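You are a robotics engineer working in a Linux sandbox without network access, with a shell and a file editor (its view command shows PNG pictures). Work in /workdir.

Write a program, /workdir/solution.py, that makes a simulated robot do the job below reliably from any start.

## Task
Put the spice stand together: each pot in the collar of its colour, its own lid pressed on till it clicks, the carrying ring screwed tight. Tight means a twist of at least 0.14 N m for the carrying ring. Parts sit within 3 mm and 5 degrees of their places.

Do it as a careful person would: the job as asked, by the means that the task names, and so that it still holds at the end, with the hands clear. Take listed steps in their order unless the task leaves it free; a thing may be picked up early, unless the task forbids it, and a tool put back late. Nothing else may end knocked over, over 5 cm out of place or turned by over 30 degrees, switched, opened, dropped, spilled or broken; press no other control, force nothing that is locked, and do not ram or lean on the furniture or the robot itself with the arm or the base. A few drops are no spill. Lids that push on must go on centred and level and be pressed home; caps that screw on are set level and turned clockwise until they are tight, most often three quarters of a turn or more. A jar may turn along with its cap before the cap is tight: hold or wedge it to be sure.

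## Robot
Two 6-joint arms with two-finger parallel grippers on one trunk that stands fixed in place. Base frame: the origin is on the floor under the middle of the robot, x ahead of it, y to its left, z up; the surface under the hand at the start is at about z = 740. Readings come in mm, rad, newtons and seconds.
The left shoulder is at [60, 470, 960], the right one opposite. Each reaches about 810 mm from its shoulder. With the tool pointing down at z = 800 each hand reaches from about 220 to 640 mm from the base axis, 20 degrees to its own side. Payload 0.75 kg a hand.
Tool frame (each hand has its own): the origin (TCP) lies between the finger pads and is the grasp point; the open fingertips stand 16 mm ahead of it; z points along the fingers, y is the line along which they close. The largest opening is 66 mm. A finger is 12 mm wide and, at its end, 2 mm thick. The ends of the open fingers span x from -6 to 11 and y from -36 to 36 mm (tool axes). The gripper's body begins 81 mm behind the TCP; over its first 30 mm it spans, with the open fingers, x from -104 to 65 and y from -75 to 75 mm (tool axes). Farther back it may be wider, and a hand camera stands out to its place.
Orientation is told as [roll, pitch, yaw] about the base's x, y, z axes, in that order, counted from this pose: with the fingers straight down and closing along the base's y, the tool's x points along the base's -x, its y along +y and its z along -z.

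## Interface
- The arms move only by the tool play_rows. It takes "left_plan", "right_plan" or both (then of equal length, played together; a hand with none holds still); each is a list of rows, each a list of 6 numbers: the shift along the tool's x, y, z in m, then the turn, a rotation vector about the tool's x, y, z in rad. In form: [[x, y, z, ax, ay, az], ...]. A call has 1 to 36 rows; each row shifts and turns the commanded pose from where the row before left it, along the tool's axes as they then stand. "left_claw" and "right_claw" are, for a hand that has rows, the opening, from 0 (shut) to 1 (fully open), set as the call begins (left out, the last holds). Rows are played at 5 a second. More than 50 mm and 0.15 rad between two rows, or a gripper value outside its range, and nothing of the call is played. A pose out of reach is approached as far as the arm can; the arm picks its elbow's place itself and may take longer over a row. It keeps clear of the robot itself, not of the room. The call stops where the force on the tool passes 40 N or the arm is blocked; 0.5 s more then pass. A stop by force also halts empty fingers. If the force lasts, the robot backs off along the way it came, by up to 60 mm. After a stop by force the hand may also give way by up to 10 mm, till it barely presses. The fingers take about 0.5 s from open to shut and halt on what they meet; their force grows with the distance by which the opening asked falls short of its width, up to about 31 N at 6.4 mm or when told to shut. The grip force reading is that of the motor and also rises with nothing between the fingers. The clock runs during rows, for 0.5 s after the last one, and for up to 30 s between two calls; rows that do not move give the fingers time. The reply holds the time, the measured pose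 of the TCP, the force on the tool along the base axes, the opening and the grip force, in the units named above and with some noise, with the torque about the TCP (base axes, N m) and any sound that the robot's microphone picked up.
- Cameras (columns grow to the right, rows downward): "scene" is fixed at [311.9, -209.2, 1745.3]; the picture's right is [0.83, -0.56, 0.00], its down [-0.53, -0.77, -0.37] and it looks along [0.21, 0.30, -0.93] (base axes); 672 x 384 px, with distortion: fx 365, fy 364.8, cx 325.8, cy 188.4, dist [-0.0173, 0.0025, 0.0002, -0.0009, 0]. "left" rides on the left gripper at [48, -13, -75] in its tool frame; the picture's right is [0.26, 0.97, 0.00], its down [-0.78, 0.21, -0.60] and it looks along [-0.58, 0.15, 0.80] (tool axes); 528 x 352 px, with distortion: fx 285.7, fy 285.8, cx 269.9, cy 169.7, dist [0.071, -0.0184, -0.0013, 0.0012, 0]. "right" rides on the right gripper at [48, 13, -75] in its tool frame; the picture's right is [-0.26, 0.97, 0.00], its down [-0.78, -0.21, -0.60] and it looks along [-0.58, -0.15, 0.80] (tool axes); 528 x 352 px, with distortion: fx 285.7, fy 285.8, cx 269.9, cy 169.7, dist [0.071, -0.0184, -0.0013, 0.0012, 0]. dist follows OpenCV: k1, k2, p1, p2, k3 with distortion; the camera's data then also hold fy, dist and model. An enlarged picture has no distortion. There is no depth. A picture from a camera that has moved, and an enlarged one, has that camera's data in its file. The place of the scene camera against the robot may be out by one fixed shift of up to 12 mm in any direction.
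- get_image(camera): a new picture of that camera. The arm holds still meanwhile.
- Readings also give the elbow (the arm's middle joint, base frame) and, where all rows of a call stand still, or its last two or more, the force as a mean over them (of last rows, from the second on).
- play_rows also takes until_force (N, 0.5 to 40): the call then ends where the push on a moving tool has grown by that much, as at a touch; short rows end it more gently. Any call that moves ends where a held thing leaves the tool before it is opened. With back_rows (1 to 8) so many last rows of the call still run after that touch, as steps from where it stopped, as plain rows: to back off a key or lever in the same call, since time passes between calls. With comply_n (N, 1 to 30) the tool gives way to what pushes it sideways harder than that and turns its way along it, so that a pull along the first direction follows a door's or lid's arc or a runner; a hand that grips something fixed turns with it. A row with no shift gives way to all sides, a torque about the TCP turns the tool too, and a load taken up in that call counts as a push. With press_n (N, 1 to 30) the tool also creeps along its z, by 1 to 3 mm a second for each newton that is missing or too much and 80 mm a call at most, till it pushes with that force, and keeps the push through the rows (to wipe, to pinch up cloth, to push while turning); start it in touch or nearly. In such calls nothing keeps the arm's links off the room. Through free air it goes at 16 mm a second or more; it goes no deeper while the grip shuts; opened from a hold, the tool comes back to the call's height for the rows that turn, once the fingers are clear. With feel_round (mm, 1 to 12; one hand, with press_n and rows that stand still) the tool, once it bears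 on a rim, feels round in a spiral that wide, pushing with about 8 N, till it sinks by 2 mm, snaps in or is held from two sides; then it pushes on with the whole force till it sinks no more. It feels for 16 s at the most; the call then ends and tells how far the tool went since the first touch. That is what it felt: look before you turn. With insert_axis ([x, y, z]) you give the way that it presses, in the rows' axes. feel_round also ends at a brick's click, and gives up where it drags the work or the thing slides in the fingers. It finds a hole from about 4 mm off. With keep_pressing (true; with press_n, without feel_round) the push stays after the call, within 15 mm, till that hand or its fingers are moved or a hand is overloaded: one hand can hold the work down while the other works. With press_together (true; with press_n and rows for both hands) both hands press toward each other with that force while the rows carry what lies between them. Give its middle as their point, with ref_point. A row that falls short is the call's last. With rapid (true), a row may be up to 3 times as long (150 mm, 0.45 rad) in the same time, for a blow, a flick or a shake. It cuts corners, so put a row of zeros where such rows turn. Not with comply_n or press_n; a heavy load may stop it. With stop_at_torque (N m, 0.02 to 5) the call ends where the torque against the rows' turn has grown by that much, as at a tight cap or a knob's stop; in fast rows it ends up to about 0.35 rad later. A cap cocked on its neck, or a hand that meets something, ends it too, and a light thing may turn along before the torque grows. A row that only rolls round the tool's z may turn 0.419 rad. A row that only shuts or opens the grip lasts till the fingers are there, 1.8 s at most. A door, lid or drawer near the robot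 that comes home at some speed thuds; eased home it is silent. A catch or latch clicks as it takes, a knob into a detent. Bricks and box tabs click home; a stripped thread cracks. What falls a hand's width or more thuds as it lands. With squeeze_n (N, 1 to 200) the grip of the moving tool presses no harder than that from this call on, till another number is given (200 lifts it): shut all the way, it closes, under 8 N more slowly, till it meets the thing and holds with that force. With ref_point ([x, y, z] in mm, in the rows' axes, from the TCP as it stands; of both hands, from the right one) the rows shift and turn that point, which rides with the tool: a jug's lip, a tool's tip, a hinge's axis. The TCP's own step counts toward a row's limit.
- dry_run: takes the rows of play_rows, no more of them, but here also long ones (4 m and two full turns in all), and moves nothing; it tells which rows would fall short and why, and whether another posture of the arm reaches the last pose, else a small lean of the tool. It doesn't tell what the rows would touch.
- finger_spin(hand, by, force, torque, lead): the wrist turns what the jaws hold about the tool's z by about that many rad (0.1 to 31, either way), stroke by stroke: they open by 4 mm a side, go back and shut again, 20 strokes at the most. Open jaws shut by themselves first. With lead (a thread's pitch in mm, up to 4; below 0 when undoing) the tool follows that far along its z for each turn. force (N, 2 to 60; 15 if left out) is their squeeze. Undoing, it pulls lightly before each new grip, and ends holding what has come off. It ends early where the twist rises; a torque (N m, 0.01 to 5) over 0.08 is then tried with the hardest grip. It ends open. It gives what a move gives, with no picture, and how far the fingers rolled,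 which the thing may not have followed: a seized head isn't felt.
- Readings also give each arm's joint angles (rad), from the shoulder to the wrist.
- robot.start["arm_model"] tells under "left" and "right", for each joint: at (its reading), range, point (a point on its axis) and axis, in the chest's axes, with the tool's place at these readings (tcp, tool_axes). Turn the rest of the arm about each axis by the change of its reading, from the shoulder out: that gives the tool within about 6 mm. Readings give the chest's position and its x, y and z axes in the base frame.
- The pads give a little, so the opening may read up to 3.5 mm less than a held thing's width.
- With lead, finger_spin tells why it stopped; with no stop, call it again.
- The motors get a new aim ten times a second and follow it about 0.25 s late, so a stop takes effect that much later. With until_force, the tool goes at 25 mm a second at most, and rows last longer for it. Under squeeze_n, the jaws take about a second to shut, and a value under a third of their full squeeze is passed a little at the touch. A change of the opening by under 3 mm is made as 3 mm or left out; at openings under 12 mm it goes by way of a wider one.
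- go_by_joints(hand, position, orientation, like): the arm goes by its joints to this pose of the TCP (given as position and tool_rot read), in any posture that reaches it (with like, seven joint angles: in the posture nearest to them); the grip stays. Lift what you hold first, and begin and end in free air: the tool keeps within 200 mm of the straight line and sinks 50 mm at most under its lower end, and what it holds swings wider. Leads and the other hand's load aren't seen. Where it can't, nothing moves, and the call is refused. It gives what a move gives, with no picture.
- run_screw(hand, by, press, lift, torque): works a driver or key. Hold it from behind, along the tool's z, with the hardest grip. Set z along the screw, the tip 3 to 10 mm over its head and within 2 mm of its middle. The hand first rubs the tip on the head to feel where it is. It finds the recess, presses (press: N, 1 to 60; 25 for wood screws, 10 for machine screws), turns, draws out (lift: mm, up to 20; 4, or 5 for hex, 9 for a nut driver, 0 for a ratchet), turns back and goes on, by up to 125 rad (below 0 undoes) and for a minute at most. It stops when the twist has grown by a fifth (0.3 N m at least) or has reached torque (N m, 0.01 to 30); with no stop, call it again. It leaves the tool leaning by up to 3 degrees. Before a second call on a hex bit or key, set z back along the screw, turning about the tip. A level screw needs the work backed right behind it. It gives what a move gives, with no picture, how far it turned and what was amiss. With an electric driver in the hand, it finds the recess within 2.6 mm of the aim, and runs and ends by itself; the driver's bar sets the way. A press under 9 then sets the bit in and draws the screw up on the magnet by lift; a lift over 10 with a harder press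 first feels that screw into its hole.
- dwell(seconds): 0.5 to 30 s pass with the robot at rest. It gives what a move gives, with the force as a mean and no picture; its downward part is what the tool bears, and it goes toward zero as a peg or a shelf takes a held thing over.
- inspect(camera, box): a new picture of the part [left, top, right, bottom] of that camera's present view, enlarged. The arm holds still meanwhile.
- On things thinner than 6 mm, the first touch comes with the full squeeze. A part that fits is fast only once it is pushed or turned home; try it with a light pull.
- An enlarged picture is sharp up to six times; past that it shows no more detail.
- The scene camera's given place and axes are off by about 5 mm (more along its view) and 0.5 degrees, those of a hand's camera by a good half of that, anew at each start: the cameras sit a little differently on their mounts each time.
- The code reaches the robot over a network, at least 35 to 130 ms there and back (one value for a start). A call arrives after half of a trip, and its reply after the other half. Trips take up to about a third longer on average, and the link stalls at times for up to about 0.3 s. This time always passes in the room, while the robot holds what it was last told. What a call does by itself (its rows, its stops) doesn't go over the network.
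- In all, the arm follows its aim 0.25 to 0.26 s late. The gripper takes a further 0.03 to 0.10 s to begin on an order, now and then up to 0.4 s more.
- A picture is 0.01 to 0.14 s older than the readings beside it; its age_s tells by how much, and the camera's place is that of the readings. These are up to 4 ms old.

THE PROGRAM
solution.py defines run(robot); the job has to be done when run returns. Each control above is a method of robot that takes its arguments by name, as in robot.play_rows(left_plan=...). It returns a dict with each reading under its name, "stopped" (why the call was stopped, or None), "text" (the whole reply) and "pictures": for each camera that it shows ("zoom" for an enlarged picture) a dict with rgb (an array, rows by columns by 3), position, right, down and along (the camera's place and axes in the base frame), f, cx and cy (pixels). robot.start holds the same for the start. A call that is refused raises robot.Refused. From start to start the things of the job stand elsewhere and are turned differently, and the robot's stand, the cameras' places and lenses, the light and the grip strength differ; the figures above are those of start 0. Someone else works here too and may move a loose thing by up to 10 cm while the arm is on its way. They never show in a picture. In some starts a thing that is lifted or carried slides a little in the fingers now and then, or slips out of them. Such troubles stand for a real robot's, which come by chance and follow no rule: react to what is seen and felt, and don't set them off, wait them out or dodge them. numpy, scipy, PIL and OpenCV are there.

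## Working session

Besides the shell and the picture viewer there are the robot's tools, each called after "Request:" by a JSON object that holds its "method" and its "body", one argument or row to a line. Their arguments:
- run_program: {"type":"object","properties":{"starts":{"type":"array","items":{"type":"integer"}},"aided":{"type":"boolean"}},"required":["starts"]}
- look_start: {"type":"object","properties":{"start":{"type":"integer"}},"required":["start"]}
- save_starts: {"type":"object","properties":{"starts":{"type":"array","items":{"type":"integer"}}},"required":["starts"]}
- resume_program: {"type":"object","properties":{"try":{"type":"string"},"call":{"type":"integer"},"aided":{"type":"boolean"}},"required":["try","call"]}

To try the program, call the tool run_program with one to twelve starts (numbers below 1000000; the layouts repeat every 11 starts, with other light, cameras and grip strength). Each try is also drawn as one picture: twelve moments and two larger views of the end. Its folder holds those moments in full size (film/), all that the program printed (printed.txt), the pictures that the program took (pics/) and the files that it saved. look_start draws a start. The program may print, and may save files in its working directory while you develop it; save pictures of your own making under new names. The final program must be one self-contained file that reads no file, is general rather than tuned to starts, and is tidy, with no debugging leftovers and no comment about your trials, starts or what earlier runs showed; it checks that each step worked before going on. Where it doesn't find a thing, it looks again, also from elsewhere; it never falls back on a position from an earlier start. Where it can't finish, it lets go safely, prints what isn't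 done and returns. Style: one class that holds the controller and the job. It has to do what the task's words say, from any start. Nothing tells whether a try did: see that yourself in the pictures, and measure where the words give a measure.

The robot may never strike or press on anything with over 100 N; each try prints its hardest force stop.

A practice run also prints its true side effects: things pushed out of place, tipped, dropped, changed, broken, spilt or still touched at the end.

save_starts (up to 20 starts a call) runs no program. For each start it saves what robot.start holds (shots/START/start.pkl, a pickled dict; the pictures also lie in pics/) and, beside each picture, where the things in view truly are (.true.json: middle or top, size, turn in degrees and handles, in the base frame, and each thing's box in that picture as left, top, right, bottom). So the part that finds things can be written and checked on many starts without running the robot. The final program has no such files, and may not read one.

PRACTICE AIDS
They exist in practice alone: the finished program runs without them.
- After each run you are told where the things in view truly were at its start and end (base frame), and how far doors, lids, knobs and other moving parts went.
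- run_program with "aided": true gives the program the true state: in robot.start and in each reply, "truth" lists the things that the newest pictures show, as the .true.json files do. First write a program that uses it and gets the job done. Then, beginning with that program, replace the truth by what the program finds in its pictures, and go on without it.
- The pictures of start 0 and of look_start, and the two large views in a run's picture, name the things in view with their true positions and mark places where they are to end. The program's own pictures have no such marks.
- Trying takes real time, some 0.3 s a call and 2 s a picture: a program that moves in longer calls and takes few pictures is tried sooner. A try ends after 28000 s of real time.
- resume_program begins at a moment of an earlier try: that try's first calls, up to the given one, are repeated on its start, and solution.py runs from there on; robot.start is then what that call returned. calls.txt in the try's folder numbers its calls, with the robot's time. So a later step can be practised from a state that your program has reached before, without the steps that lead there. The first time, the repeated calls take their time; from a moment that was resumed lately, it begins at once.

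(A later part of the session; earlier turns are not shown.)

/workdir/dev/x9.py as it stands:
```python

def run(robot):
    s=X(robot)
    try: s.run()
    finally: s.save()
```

```bash
cd /workdir; wc -l src/* dev/xbase.py dev/x9.py; ls runs | tail -8
```

```text
  179 src/a_geom.py
  352 src/b_vision.py
    6 src/build.sh
  426 src/c_ctrl.py
  298 src/d_plan.py
  154 src/e_seat.py
  211 src/f_job.py
   91 dev/xbase.py
    5 dev/x9.py
 1722 total
030_start16
030_start19
030_start2
030_start6
030_start7
030_start9
031_start10
032_start10
```

```bash
cd /workdir; cat src/a_geom.py src/b_vision.py
```

```text
"""Puts the spice stand together: pots into their collars, lids pressed on, carrying ring screwed tight.

Things are found by fitting their outlines to camera pictures. Every fit also feeds a Kalman filter
that learns how far the arms and cameras truly lie from their readings. Lengths are in mm, angles in rad.
"""
from collections import namedtuple
from contextlib import suppress
from functools import lru_cache
from itertools import product
from types import SimpleNamespace

import cv2
import numpy as np
from numpy.lib.stride_tricks import sliding_window_view
from numpy.linalg import inv, norm
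from scipy.ndimage import gaussian_filter1d
from scipy.optimize import linear_sum_assignment
from scipy.spatial.distance import cdist

DEG = np.pi / 180
UP = np.array([0.0, 0.0, 1.0])
ORIGIN = np.zeros(3)


# ---------------------------------------------------------------- rigid motions

def unit(v):
    return v / np.maximum(norm(v, axis=-1, keepdims=True), 1e-12)


def wrap(angle):
    return (angle + np.pi) % (2 * np.pi) - np.pi


def shift(x=0.0, y=0.0, z=0.0):
    pose = np.eye(4)
    pose[:3, 3] = x, y, z
    return pose


def turn(x=0.0, y=0.0, z=0.0):
    """The pose that turns by the rotation vector (x, y, z)."""
    pose = np.eye(4)
    pose[:3, :3] = cv2.Rodrigues(np.array([x, y, z], float))[0]
    return pose


def rotation_vector(pose):
    m = pose[:3, :3]
    axis = np.array([m[2, 1] - m[1, 2], m[0, 2] - m[2, 0], m[1, 0] - m[0, 1]]) / 2
    sine, cosine = norm(axis), (np.trace(m) - 1) / 2
    if cosine < -0.99:
        return cv2.Rodrigues(np.ascontiguousarray(m))[0].ravel()
    return axis * np.arctan2(sine, cosine) / max(sine, 1e-12)


def carry(pose, points):
    """Takes points out of a pose's frame; a stack of poses gives a stack of point lists."""
    return np.asarray(points, float) @ pose[..., :3, :3].swapaxes(-1, -2) + (pose[:, None] if pose.ndim > 2 else pose)[..., :3, 3]


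def spins(count):
    """Turns about z that divide the circle evenly."""
    return np.array([turn(z=2 * np.pi * k / count) for k in range(count)])


def nudge(pose, step, pivot=ORIGIN):
    """Shifts a pose by step[:3] and turns it by step[3:] about its own point `pivot`."""
    at = carry(pose, pivot)
    return shift(*(at + step[:3])) @ turn(*step[3:]) @ shift(*-at) @ pose


def difference(goal, pose, pivot=ORIGIN):
    """The step with which nudge() takes `pose` to `goal`."""
    return np.r_[carry(goal, pivot) - carry(pose, pivot), rotation_vector(goal @ inv(pose))]


def tilt_of(pose):
    return np.arccos(np.clip(pose[..., 2, 2], -1, 1))


def levelled(pose, pivot=ORIGIN):
    """The nearest pose whose z axis points straight up."""
    return nudge(pose, np.r_[ORIGIN, unit(np.cross(pose[:3, 2], UP)) * tilt_of(pose)], pivot)


def heading(vector):
    return np.arctan2(vector[..., 1], vector[..., 0])


# ---------------------------------------------------------------- the arms

HANDS = ("left", "right")
SHOULDER = {"left": np.array([60.0, 470.0, 960.0]), "right": np.array([60.0, -470.0, 960.0])}
JOINT_SIGN = {"left": np.array([-1, 1, 1, -1, 1, -1.0]), "right": np.ones(6)}
UPPER_ARM, FOREARM, WRIST_TO_TCP, ELBOW_CRANK = 305.94, 300.0, 200.0, 0.1974
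JOINT_LOW = np.array([-2.6, -1.2, 0.5, -2.3, 0.25, -2.98])
JOINT_HIGH = np.array([2.6, 1.19, 2.7, 2.3, 2.1, 2.98])
JOINT_STIFFNESS = np.array([43, 265, 227, 10, 37, 10.0])
FINGERS_DOWN = np.diag([-1.0, 1.0, -1.0, 1.0])
PLATE_FRONT, PLATE_TOP = 175.0, 835.0
FULL_OPENING, FINGERTIP = 66.0, np.array([2.5, 0.0, 16.0])


def nearer_hand(point):
    return "left" if point[1] > 0 else "right"


def joint_frames(hand, q):
    """The frame after each joint; the last one is the tool's."""
    links = (shift(*SHOULDER[hand]) @ turn(z=q[0]), turn(y=q[1] + ELBOW_CRANK),
             shift(z=UPPER_ARM) @ turn(y=q[2] - ELBOW_CRANK), turn(z=q[3]),
             shift(z=FOREARM) @ turn(y=q[4]), shift(z=WRIST_TO_TCP) @ turn(z=q[5]))
    frames = [links[0]]
    for link in links[1:]:
        frames.append(frames[-1] @ link)
    return frames


def forward(hand, q):
    return joint_frames(hand, q)[-1]


def jacobian(hand, q, point):
    """How a point that rides on the hand shifts and turns with each joint."""
    frames = joint_frames(hand, q)
    axes = np.array([frame[:3, k] for frame, k in zip(frames, (2, 1, 1, 2, 1, 2))])
    levers = point - np.array([frame[:3, 3] for frame in frames])
    return np.vstack([np.cross(axes, levers).T, axes.T])


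def inverse(hand, tool):
    """Joint angles with the elbow up and the wrist bent down, for one pose or a stack; NaN where out of reach."""
    wrist = tool[..., :3, 3] - WRIST_TO_TCP * tool[..., :3, 2] - SHOULDER[hand]
    cosine = (np.square(wrist).sum(axis=-1) - UPPER_ARM ** 2 - FOREARM ** 2) / (2 * UPPER_ARM * FOREARM)
    bend = np.arccos(np.where(np.abs(cosine) <= 1, cosine, np.nan))
    lean = np.arctan2(norm(wrist[..., :2], axis=-1), wrist[..., 2])
    lean = lean - np.arctan2(FOREARM * np.sin(bend), UPPER_ARM + FOREARM * cosine)
    out, c, s = unit(wrist * (1, 1, 0)), np.cos(lean + bend)[..., None], np.sin(lean + bend)[..., None]
    m = np.stack([c * out - s * UP, np.cross(UP, out), s * out + c * UP], axis=-2) @ tool[..., :3, :3]
    return np.stack([heading(wrist), lean - ELBOW_CRANK, bend + ELBOW_CRANK, heading(m[..., 2]), tilt_of(m),
                     np.arctan2(m[..., 2, 1], -m[..., 2, 0])], axis=-1)


def gaze(hand, point, distance, tilt, swing=0.0, roll=0.0):
    """The tool pose from which the hand's camera sees a point just past the fingertips."""
    facing = turn(z=heading(point - SHOULDER[hand]) + swing) @ turn(y=-tilt) @ FINGERS_DOWN @ turn(z=roll)
    return shift(*point) @ facing @ shift(0.4 * distance - 48, 0, 75 - 0.92 * distance)


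def pose_from_reading(position, rpy):
    return shift(*position) @ turn(z=rpy[2]) @ turn(y=rpy[1]) @ turn(x=rpy[0]) @ FINGERS_DOWN


def rpy_of(tool):
    m = tool @ FINGERS_DOWN
    return [float(np.arctan2(m[2, 1], m[2, 2])), float(-np.arcsin(m[2, 0])), float(heading(m[:3, 0]))]


def finger_corners(opening):
    """The corners of both fingers in the tool frame."""
    half = opening / 2
    one = [(x, half + y, z) for z, xs, ys in ((16, (-2.4, 7.3), (0, 2.8)), (-14, (-13, 13.5), (2.9, 16)),
                                              (-58, (-31, 31), (4, 30))) for x in xs for y in ys]
    return [np.array(one) * (1, side, 1) for side in (1, -1)]


@lru_cache
def hand_points(opening):
    """Points on the outside of a hand in the tool frame; the first eight are the fingertips' corners."""
    tip, middle, root = np.concatenate([corners.reshape(3, 4, 3) for corners in finger_corners(opening)], axis=1)
    fingers = [a + (b - a) * k for a, b in ((tip, middle), (middle, root)) for k in (0, 0.33, 0.67)] + [root]
    rail = product((-25, 25), range(-75, 76, 25), [-81])
    camera = product((42, 66), (-25, 0, 25), [-70])
    housing = product((-104, -65), (-45, -15, 15, 45), (-81, -135))
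    wrist = product((-40, 40), (-45, 45), (-135, -175, -215))
    return np.vstack(fingers + [list(rail), list(camera), list(housing), list(wrist)])


# ---------------------------------------------------------------- outlines of the parts

def lathe(profile, smooth=(), bands=(), at=(0, 0)):
    """A turned part from its (radius, height) profile; `smooth` lists the corners that show no edge."""
    segments = list(zip(profile[:-1], profile[1:]))
    rims = [corner for i, corner in enumerate(profile) if corner[0] > 0 and i not in smooth] + list(bands)
    return SimpleNamespace(faces=[(at, a, b) for a, b in segments], circles=[(at, r, z) for r, z in rims],
                           walls=[(at, a, b) for a, b in segments if b[1] > a[1]], lines=[], torus=None)


def circle(radius, z, count=12, at=(0, 0)):
    angles = np.arange(count) * 2 * np.pi / count
    return np.column_stack([at[0] + radius * np.cos(angles), at[1] + radius * np.sin(angles), np.full(count, z)])


def part(name, pieces, height, hull, **more):
    fields = {key: sum((getattr(piece, key) for piece in pieces), []) for key in ("faces", "circles", "walls", "lines")}
    middle = np.array([0, 0, height / 2])
    return SimpleNamespace(**{"torus": None, "paints": [], **fields, **more}, name=name, height=height, middle=middle, hull=hull,
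                           size=norm(hull - middle, axis=1).max())


def loaded(stand, parts):
    """The stand's shape with turned parts on it; `parts` holds their shapes and places."""
    pieces = [stand]
    for shape, (x, y, z) in parts:
        faces, walls = ([((x, y), (r1, z1 + z), (r2, z2 + z)) for _, (r1, z1), (r2, z2) in segments]
                        for segments in (shape.faces, shape.walls))
        pieces.append(SimpleNamespace(faces=faces, walls=walls, lines=[],
                                      circles=[((x, y), r, height + z) for _, r, height in shape.circles]))
    return part(stand.name, pieces, stand.height, stand.hull)


COLOURS = ("red", "green", "blue", "white")
COLLARS = [56 * np.array([np.cos(a), np.sin(a)]) for a in np.array([135, 45, -45, -135]) * DEG]
COLLAR_FLOOR, COLLAR_TOP, BOSS_TOP, LID_SEAT = 8.0, 19.8, 22.0, 32.0
POT = part("pot", [lathe([(0, 0), (24, 0), (24, 37.8), (22, 37.8), (22, 3), (0, 3)], (4,),
                         [(24.05, 14.6), (24.05, 32.8)])],
           38, np.vstack([circle(24, 0), circle(24, 38)]), paints=[(circle(24.2, 26, 36), circle(1, 0, 36))])
LID = part("lid", [lathe([(0, 0), (19, 0), (21.5, 6), (24.5, 6), (24.5, 7.9), (21.85, 7.9), (4.5, 13), (7.4, 17.2),
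                          (7.4, 25.7), (4, 29), (0, 29)], (2, 6, 7))],
           29, np.vstack([circle(19, 0), circle(24.5, 7), circle(4.5, 29, 6)]), paints=[(circle(16, 11, 36), UP)])
RING = part("ring", [lathe([(0, 0.01), (4, 0), (12.9, 0), (12.9, 4.1), (7.7, 10.2), (4.5, 21.5), (4.5, 52.4), (8, 57.3),
                            (4.7, 62)], (5, 8))],
            98, np.vstack([circle(13, 0), circle(13, 4)] + [carry(shift(z=78.4) @ turn(x=90 * DEG), circle(19.5, side))
                                                            for side in (4, -4)]), torus=(78.4, 15.9, 3.55))
STAND = part("stand", [lathe([(0, 2.2), (90.6, 2.2), (91, 7.9), (0, 7.9)]),
                       lathe([(15.7, 7.9), (13.1, 13), (13.1, 21.8), (2.8, 21.8), (2.8, 32), (0, 32)], (1,))]
             + [lathe([(27.6, 7.9), (27.6, COLLAR_TOP), (25.55, COLLAR_TOP), (25.55, 7.95), (0, 7.95)], at=at)
                for at in COLLARS],
             32, np.vstack([circle(91, 0, 24), circle(84, COLLAR_TOP, 24), [(0, 0, 32)]]),
             paints=[(np.vstack([circle(21, COLLAR_FLOOR, at=at), circle(26.6, COLLAR_TOP, at=at)]), UP) for at in COLLARS])


def finger_shape(opening):
    """The three edges of each finger that the hand's own camera sees against the room."""
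    y = opening / 2 - 0.1
    edges = (((-1.4, y, 16), (6.3, y, 16)), ((-2.9, y + 0.15, 14.5), (-13, y + 2.95, -14)),
             ((7.5, y + 3.2, 15), (11.3, y + 11.5, -4)))
    lines = [np.array(edge) * (1, side, 1) for edge in edges for side in (1, -1)]
    return SimpleNamespace(faces=[], circles=[], walls=[], lines=lines, torus=None, middle=ORIGIN)


def loop_core(shape, count):
    """Points along the middle of the ring's loop, and the loop's direction at each."""
    z, radius, _ = shape.torus
    out = carry(turn(x=90 * DEG), circle(1, 0, count))
    return z * UP + radius * out, np.cross(out, (0, 1, 0))


def self_hidden(shape, points, eye):
    """Which points of a shape its own faces hide from the eye (all in the shape's frame)."""
    if not shape.faces:
        return np.zeros(len(points), bool)
    cx, cy, r1, z1, r2, z2 = np.array([(*at, *a, *b) for at, a, b in shape.faces], float).T[:, :, None]
    dx, dy, dz = unit(eye - points).T
    x, y, z = points[:, 0] - cx, points[:, 1] - cy, points[:, 2]
    with np.errstate(all="ignore"):
        t = (z1 - z) / dz
        radius = np.hypot(x + t * dx, y + t * dy)
        hit = (z1 == z2) & (t > 0.5) & (radius > np.minimum(r1, r2)) & (radius < np.maximum(r1, r2))
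        slope = (r2 - r1) / (z2 - z1)
        radius = r1 + slope * (z - z1)
        a, b = dx * dx + dy * dy - (slope * dz) ** 2, x * dx + y * dy - radius * slope * dz
        root = np.sqrt(b * b - a * (x * x + y * y - radius * radius))
        for t in ((root - b) / a, (-root - b) / a):
            hit |= (t > 0.5) & (z + t * dz > np.minimum(z1, z2)) & (z + t * dz < np.maximum(z1, z2))
    if shape.torus:
        beads, rays = loop_core(shape, 36)[0][:, None] - points, unit(eye - points)
        ahead = (beads * rays).sum(axis=2)
        hit = np.vstack([hit, (ahead > 0) & (norm(beads - ahead[..., None] * rays, axis=2) < 0.9 * shape.torus[2])])
    return hit.any(axis=0)


def outline(shape, eye, gap):
    """Points about `gap` apart on the edges and silhouettes that show from the eye, and their tangents."""
    points, tangents, lines = [], [], list(shape.lines)
    for at, radius, z in shape.circles:
        count = max(8, int(2 * np.pi * radius / gap))
        points.append(circle(radius, z, count, at))
        tangents.append(np.cross(UP, circle(1, 0, count)))
    for at, (r1, z1), (r2, z2) in shape.walls:
        cosine = (r1 + (r2 - r1) / (z2 - z1) * (eye[2] - z1)) / max(norm(eye[:2] - at), 1e-6)
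        for side in (1, -1) if abs(cosine) < 1 else ():
            out = turn(z=heading(eye[:2] - at) + side * np.arccos(cosine))[:3, 0]
            lines.append(((*at, z1) + (r1 + 0.05) * out, (*at, z2) + (r2 + 0.05) * out))
    for a, b in lines:
        count = max(2, int(norm(b - a) / gap))
        points.append(a + (np.arange(count)[:, None] + 0.5) / count * (b - a))
        tangents.append(np.tile(unit(b - a), (count, 1)))
    if shape.torus:
        core, along = loop_core(shape, int(2 * np.pi * shape.torus[1] / gap))
        points += [core + side * shape.torus[2] * unit(np.cross(along, eye - core)) for side in (1, -1)]
        tangents += [along, along]
    points, tangents = np.vstack(points), np.vstack(tangents)
    shown = ~self_hidden(shape, points, eye)
    return points[shown], tangents[shown]


# ---------------------------------------------------------------- fitting outlines to pictures
# `seen` is always a shape's pose in the frame of the view's camera.

DIRECTIONS = 12
CHART_GRAIN = 0.75
LEVEL = 3.5 * DEG
FREE = (30, 30, 30, 0.1, 0.1, 0.1)


def make_view(camera, picture):
    """A picture with its camera's told pose. `covers` (convex hulls) and `screen` (a shape) may hide a thing."""
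    rgb = picture["rgb"]
    f, cx, cy = picture["f"], picture["cx"], picture["cy"]
    u, _, v = np.linalg.svd(np.column_stack([picture["right"], picture["down"], picture["along"]]))
    told = shift(*picture["position"])
    told[:3, :3] = u @ v
    tones = np.log(cv2.GaussianBlur(rgb.astype(np.float32), (0, 0), 0.6) + 30)
    return SimpleNamespace(camera=camera, told=told, f=f, centre=np.array([cx, cy]), rgb=rgb, tones=tones,
                           size=np.array(rgb.shape[1::-1]), covers=[], screen=None, maps={})


def project(view, points):
    return view.f * points[..., :2] / np.maximum(points[..., 2:], 1.0) + view.centre


def sample(image, pixels):
    x, y = (np.atleast_2d(pixels[..., k]).astype(np.float32) for k in (0, 1))
    return cv2.remap(image, x, y, cv2.INTER_LINEAR, borderMode=cv2.BORDER_REPLICATE)


def in_plain_sight(view, points):
    """Which points (camera frame) lie inside the picture and behind none of the view's covers."""
    pixels = project(view, points)
    clear = (pixels > 4).all(axis=1) & (pixels < view.size - 5).all(axis=1) & (points[:, 2] > 10)
    for corners, distance in view.covers:
        hull = cv2.convexHull(project(view, corners).astype(np.float32))[:, 0]
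        sides = unit(np.roll(hull, -1, axis=0) - hull)
        depth = (pixels[:, None, 1] - hull[:, 1]) * sides[:, 0] - (pixels[:, None, 0] - hull[:, 0]) * sides[:, 1]
        clear &= (depth.min(axis=1) < -1.5 * view.f / norm(corners.mean(axis=0))) | (norm(points, axis=1) < distance)
    if view.screen:
        shape, to_shape = view.screen
        clear &= ~self_hidden(shape, carry(to_shape, points), to_shape[:3, 3])
    return clear


def visible_outline(view, shape, seen, gap):
    points, tangents = outline(shape, inv(seen)[:3, 3], gap)
    clear = in_plain_sight(view, carry(seen, points))
    return points[clear], tangents[clear]


def edges_in_picture(view, seen, points, tangents):
    """Pixels of outline points and the unit normals of the outline there."""
    pixels = project(view, carry(seen, points))
    along = unit(project(view, carry(seen, points + 0.1 * tangents)) - pixels)
    return pixels, np.column_stack([-along[:, 1], along[:, 0]])


def direction_bins(normals):
    return np.rint(np.arctan2(normals[:, 1], normals[:, 0]) / np.pi * DIRECTIONS).astype(int) % DIRECTIONS


def edge_maps(view, scale):
    """For each edge direction a map, from 0 to 1, of where the rescaled picture has such an edge."""
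    if scale not in view.maps:
        tones = cv2.resize(view.tones, None, fx=scale, fy=scale,
                           interpolation=cv2.INTER_AREA if scale < 1 else cv2.INTER_LINEAR)
        gx, gy = (cv2.Sobel(tones, cv2.CV_32F, dx, 1 - dx, scale=1 / 8) for dx in (1, 0))
        xx, xy, yy = (gx * gx).sum(axis=2), (gx * gy).sum(axis=2), (gy * gy).sum(axis=2)
        energy, maps = xx + yy, []
        for angle in np.arange(DIRECTIONS) * np.pi / DIRECTIONS:
            c, s = float(np.cos(angle)), float(np.sin(angle))
            agreement = (c * c * xx + 2 * c * s * xy + s * s * yy) / (energy + 1e-9)
            maps.append(cv2.GaussianBlur(agreement ** 4 * energy / (energy + 0.05 ** 2), (0, 0), 0.7))
        view.maps[scale] = np.array(maps)
    return view.maps[scale]


def slide(view, shape, guesses, reach, grain):
    """Slides each guess up to `reach` mm across the picture in steps of `grain` mm; best matches first."""
    scale = round(max(carry(guesses[0], shape.middle)[2], 50) / view.f / grain, 2)
    span = int(reach / grain)
    maps, pad = edge_maps(view, scale), 2 * span + 1
    windows = sliding_window_view(np.pad(maps, ((0, 0), (pad, pad), (pad, pad))), (pad, pad), (1, 2))
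    matches, eye = [], None
    for seen in guesses:
        if eye is None or norm(unit(inv(seen)[:3, 3]) - eye) > 0.12:
            eye = unit(inv(seen)[:3, 3])
            points, tangents = visible_outline(view, shape, seen, shape.size / 11)
        if len(points) < 20:
            continue
        pixels, normals = edges_in_picture(view, seen, points, tangents)
        x, y = np.rint(((pixels + 0.5) * scale - 0.5).clip(0, np.array(maps.shape[:0:-1]))).astype(int).T + pad - span
        scores = windows[direction_bins(normals), y, x].mean(axis=0)
        row, column = np.unravel_index(scores.argmax(), scores.shape)
        middle = carry(seen, shape.middle)
        pixel = project(view, middle) + np.array([column - span, row - span]) / scale
        ray = unit(np.r_[(pixel - view.centre) / view.f, 1])
        matches.append((scores.max(), turn(*np.cross(unit(middle), ray)) @ seen))
    return [seen for _, seen in sorted(matches, key=lambda match: -match[0])]


def nearest_edges(view, pixels, normals, width):
    """Distance along each normal to the likeliest edge within about `width` pixels, and its strength."""
    steps = np.arange(-2.5 * width - 2, 2.5 * width + 2.01, 0.5)
    grid = pixels[:, None] + steps[None, :, None] * normals[:, None]
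    along = normals[:, None, ::-1] * (1, -1)
    profile = sum(sample(view.tones, grid + k * along) for k in (-1.5, 0, 1.5)) / 3
    slope = 2 * norm(gaussian_filter1d(profile, 1.2, axis=1, order=1), axis=2)
    peaks = np.zeros(slope.shape, bool)
    peaks[:, 1:-1] = (slope[:, 1:-1] >= slope[:, :-2]) & (slope[:, 1:-1] > slope[:, 2:])
    best = (peaks * slope / (slope + 0.08) * np.exp(-steps ** 2 / (2 * width ** 2))).argmax(axis=1)
    best, rows = best.clip(1, len(steps) - 2), np.arange(len(pixels))
    before, at, after = (slope[rows, best + k] for k in (-1, 0, 1))
    distance = steps[best] + 0.25 * np.clip((before - after) / np.minimum(before - 2 * at + after, -1e-9), -1, 1)
    return distance, peaks[rows, best] * at ** 2 / (at ** 2 + 0.06 ** 2)


def refine(view, shape, seen, doubt=FREE, widths=(3, 2, 2, 1.5, 1, 1, 1), gap=2.0):
    """Pulls the outline onto the picture's edges.

    The fit's score is the share of the outline that lies on an edge; its evidence also grows with that length.
    """
    start, prior = seen, np.diag(np.power(doubt, -2.0))
    for index, width in enumerate(widths):
        if index % 3 == 0:
            points, tangents = visible_outline(view, shape, seen, gap)
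        if len(points) < 25:
            return SimpleNamespace(seen=seen, score=0.0, evidence=0.0)
        pixels, normals = edges_in_picture(view, seen, points, tangents)
        distance, strength = nearest_edges(view, pixels, normals, width)
        placed = carry(seen, points)
        slopes = np.column_stack([normals, -(normals * placed[:, :2]).sum(axis=1) / placed[:, 2]]) * view.f / placed[:, 2:]
        slopes = np.hstack([slopes, np.cross(placed - carry(seen, shape.middle), slopes)])
        step, pull = np.zeros(6), prior @ difference(start, seen, shape.middle)
        for _ in range(4):
            weights = strength / (1 + ((distance - slopes @ step) / (0.5 * width)) ** 2)
            information = slopes.T @ (slopes * weights[:, None])
            step = np.linalg.solve(information + prior, slopes.T @ (weights * distance) + pull)
        seen = nudge(seen, step, shape.middle)
    hits = strength * np.exp(-(distance - slopes @ step) ** 2 / 2)
    alike = (np.abs(normals @ normals.T) > 0.9) & (np.abs(((pixels[:, None] - pixels) * normals).sum(axis=2)) < 1.5)
    crowding = (alike * np.maximum(1 - cdist(pixels, pixels) / (gap * view.f / placed[:, 2]), 0)).sum(axis=1)
    return SimpleNamespace(seen=seen, score=hits.mean(), evidence=gap * np.sum((hits - 0.3) / crowding),
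                           information=information / 6)


def search(view, shape, guesses, reach, depth, grain=1.0, doubt=FREE):
    """Fits from each guess, tried `reach` mm across and `depth` mm along the line of sight."""
    starts = [guesses[0]]
    for seen in guesses:
        ray = unit(carry(seen, shape.middle))
        stride = max(2.0, grain * norm(carry(seen, shape.middle)) / shape.size)
        steps = np.arange(-round(depth / stride), round(depth / stride) + 1) * stride
        slid = slide(view, shape, [shift(*ray * step) @ seen for step in steps], reach, grain)
        starts += slid[:2]
    return [refine(view, shape, seen, doubt, gap=shape.size / 20) for seen in starts]


def strongest(fits, camera):
    """The fit with the most evidence, or None; one that stands level gets the benefit of the doubt."""
    return max(fits, key=lambda fit: fit.evidence * (1.15 if tilt_of(camera @ fit.seen) < LEVEL else 1), default=None)


def tipped(shape, seen, angle):
    """The pose, and the pose tipped by an angle in eight directions across its own axis."""
    axes = carry(seen, circle(angle, 0, 8)) - seen[:3, 3] if angle else []
    return [seen] + [nudge(seen, np.r_[ORIGIN, axis], shape.middle) for axis in axes]


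def fit_fingers(view, seen, opening):
    """Finds the hand's own fingers, which tell where the camera truly sits on the hand."""
    shape, maps = finger_shape(opening), edge_maps(view, 0.5)
    points, tangents = visible_outline(view, shape, seen, 1.5)
    bins = direction_bins(edges_in_picture(view, seen, points, tangents)[1])
    moves = np.array(list(product(np.arange(-10, 10.1, 0.5), np.arange(-10, 10.1, 0.5), np.arange(-21, 21.1, 1.5))))
    pixels = np.rint(project(view, carry(seen, points) + moves[:, None]) * 0.5).astype(int)
    x, y = pixels.clip(0, np.array(maps.shape[:0:-1]) - 1).transpose(2, 0, 1)
    best = moves[maps[bins, y, x].mean(axis=1).argmax()]
    return refine(view, shape, shift(*best) @ seen, (30, 30, 30, 0.002, 0.002, 0.002), (4, 3, 3, 2, 2, 1.5, 1.5), 1.0)




def chart_of(views, camera, area):
    """Pieces together views taken from one camera pose into a top view of the area that holds these points."""
    pose = shift(*camera[:3, 3]) @ FINGERS_DOWN
    chart = SimpleNamespace(f=(camera[2, 3] - area[0, 2]) / CHART_GRAIN, centre=np.zeros(2))
    pixels = project(chart, carry(inv(pose), area))
    chart.centre = 80 - pixels.min(axis=0)
    size = tuple(np.ptp(pixels, axis=0).astype(int) + 160)
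    canvas = np.zeros((*size[::-1], 3), np.uint8)
    for view in views:
        lenses = [np.array([[v.f, 0, v.centre[0]], [0, v.f, v.centre[1]], [0, 0, 1]]) for v in (chart, view)]
        warp = lenses[0] @ (inv(pose) @ camera)[:3, :3] @ inv(lenses[1])
        cv2.warpPerspective(view.rgb, warp, size, canvas, borderMode=cv2.BORDER_TRANSPARENT)
    return make_view(None, dict(zip(("right", "down", "along", "position"), pose[:3].T), rgb=canvas, f=chart.f,
                                cx=chart.centre[0], cy=chart.centre[1]))


def scan(chart, shape, attitudes, spots, count, depth=1.5):
    """Fits of a shape that rests in one of these attitudes, at the `count` likeliest places round the spots."""
    rests = [shift(*-carry(attitude, shape.middle)[:2], -carry(attitude, shape.hull)[:, 2].min()) @ attitude
             for attitude in attitudes]
    to_camera, peaks, fits = inv(chart.told), [], []
    guesses = [to_camera @ shift(*spot) @ rest for rest in rests for spot in spots]
    for seen in slide(chart, shape, guesses, chart.pitch / 2 + 2, 1.5) if guesses else ():
        if len(peaks) < count and all(norm(carry(seen, shape.middle) - carry(peak, shape.middle)) > 20 for peak in peaks):
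            peaks.append(seen)
    for seen in peaks:
        guesses = tipped(shape, seen, 10 * DEG) + [to_camera @ levelled(chart.told @ seen, shape.middle)]
        fits.append(strongest(search(chart, shape, guesses, 12, 0, 1.5, (30, 30, depth, 0.1, 0.1, 0.1)), chart.told))
    return fits


def tints(view, shape, seen):
    """For each painted patch of a shape its weighted hue, and the weight: how well the patch shows."""
    eye, rows = inv(seen)[:3, 3], []
    for points, normals in shape.paints:
        placed, facing = carry(seen, points), (normals * unit(eye - points)).sum(axis=1) - 0.15
        shown = (facing > 0) & ~self_hidden(shape, points, eye) & in_plain_sight(view, placed)
        tones = sample(view.tones, project(view, placed))[0][shown]
        hue = np.median(tones - tones.mean(axis=1, keepdims=True), axis=0) if shown.any() else ORIGIN
        rows.append(np.r_[hue, 1] * facing[shown].sum())
    return np.reshape(rows, (-1, 4))


def colours_of(patches, choices):
    """Shares the colours out among patches with these summed tints; white goes to the least coloured."""
    hues = patches[:, :3] / np.maximum(patches[:, 3:], 1e-6)
    purity = np.column_stack([hues - np.maximum(np.roll(hues, 1, axis=1), np.roll(hues, 2, axis=1)), np.zeros(len(hues))])
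    order = linear_sum_assignment(purity[:, [COLOURS.index(colour) for colour in choices]], maximize=True)[1]
    return [choices[k] for k in order]
```

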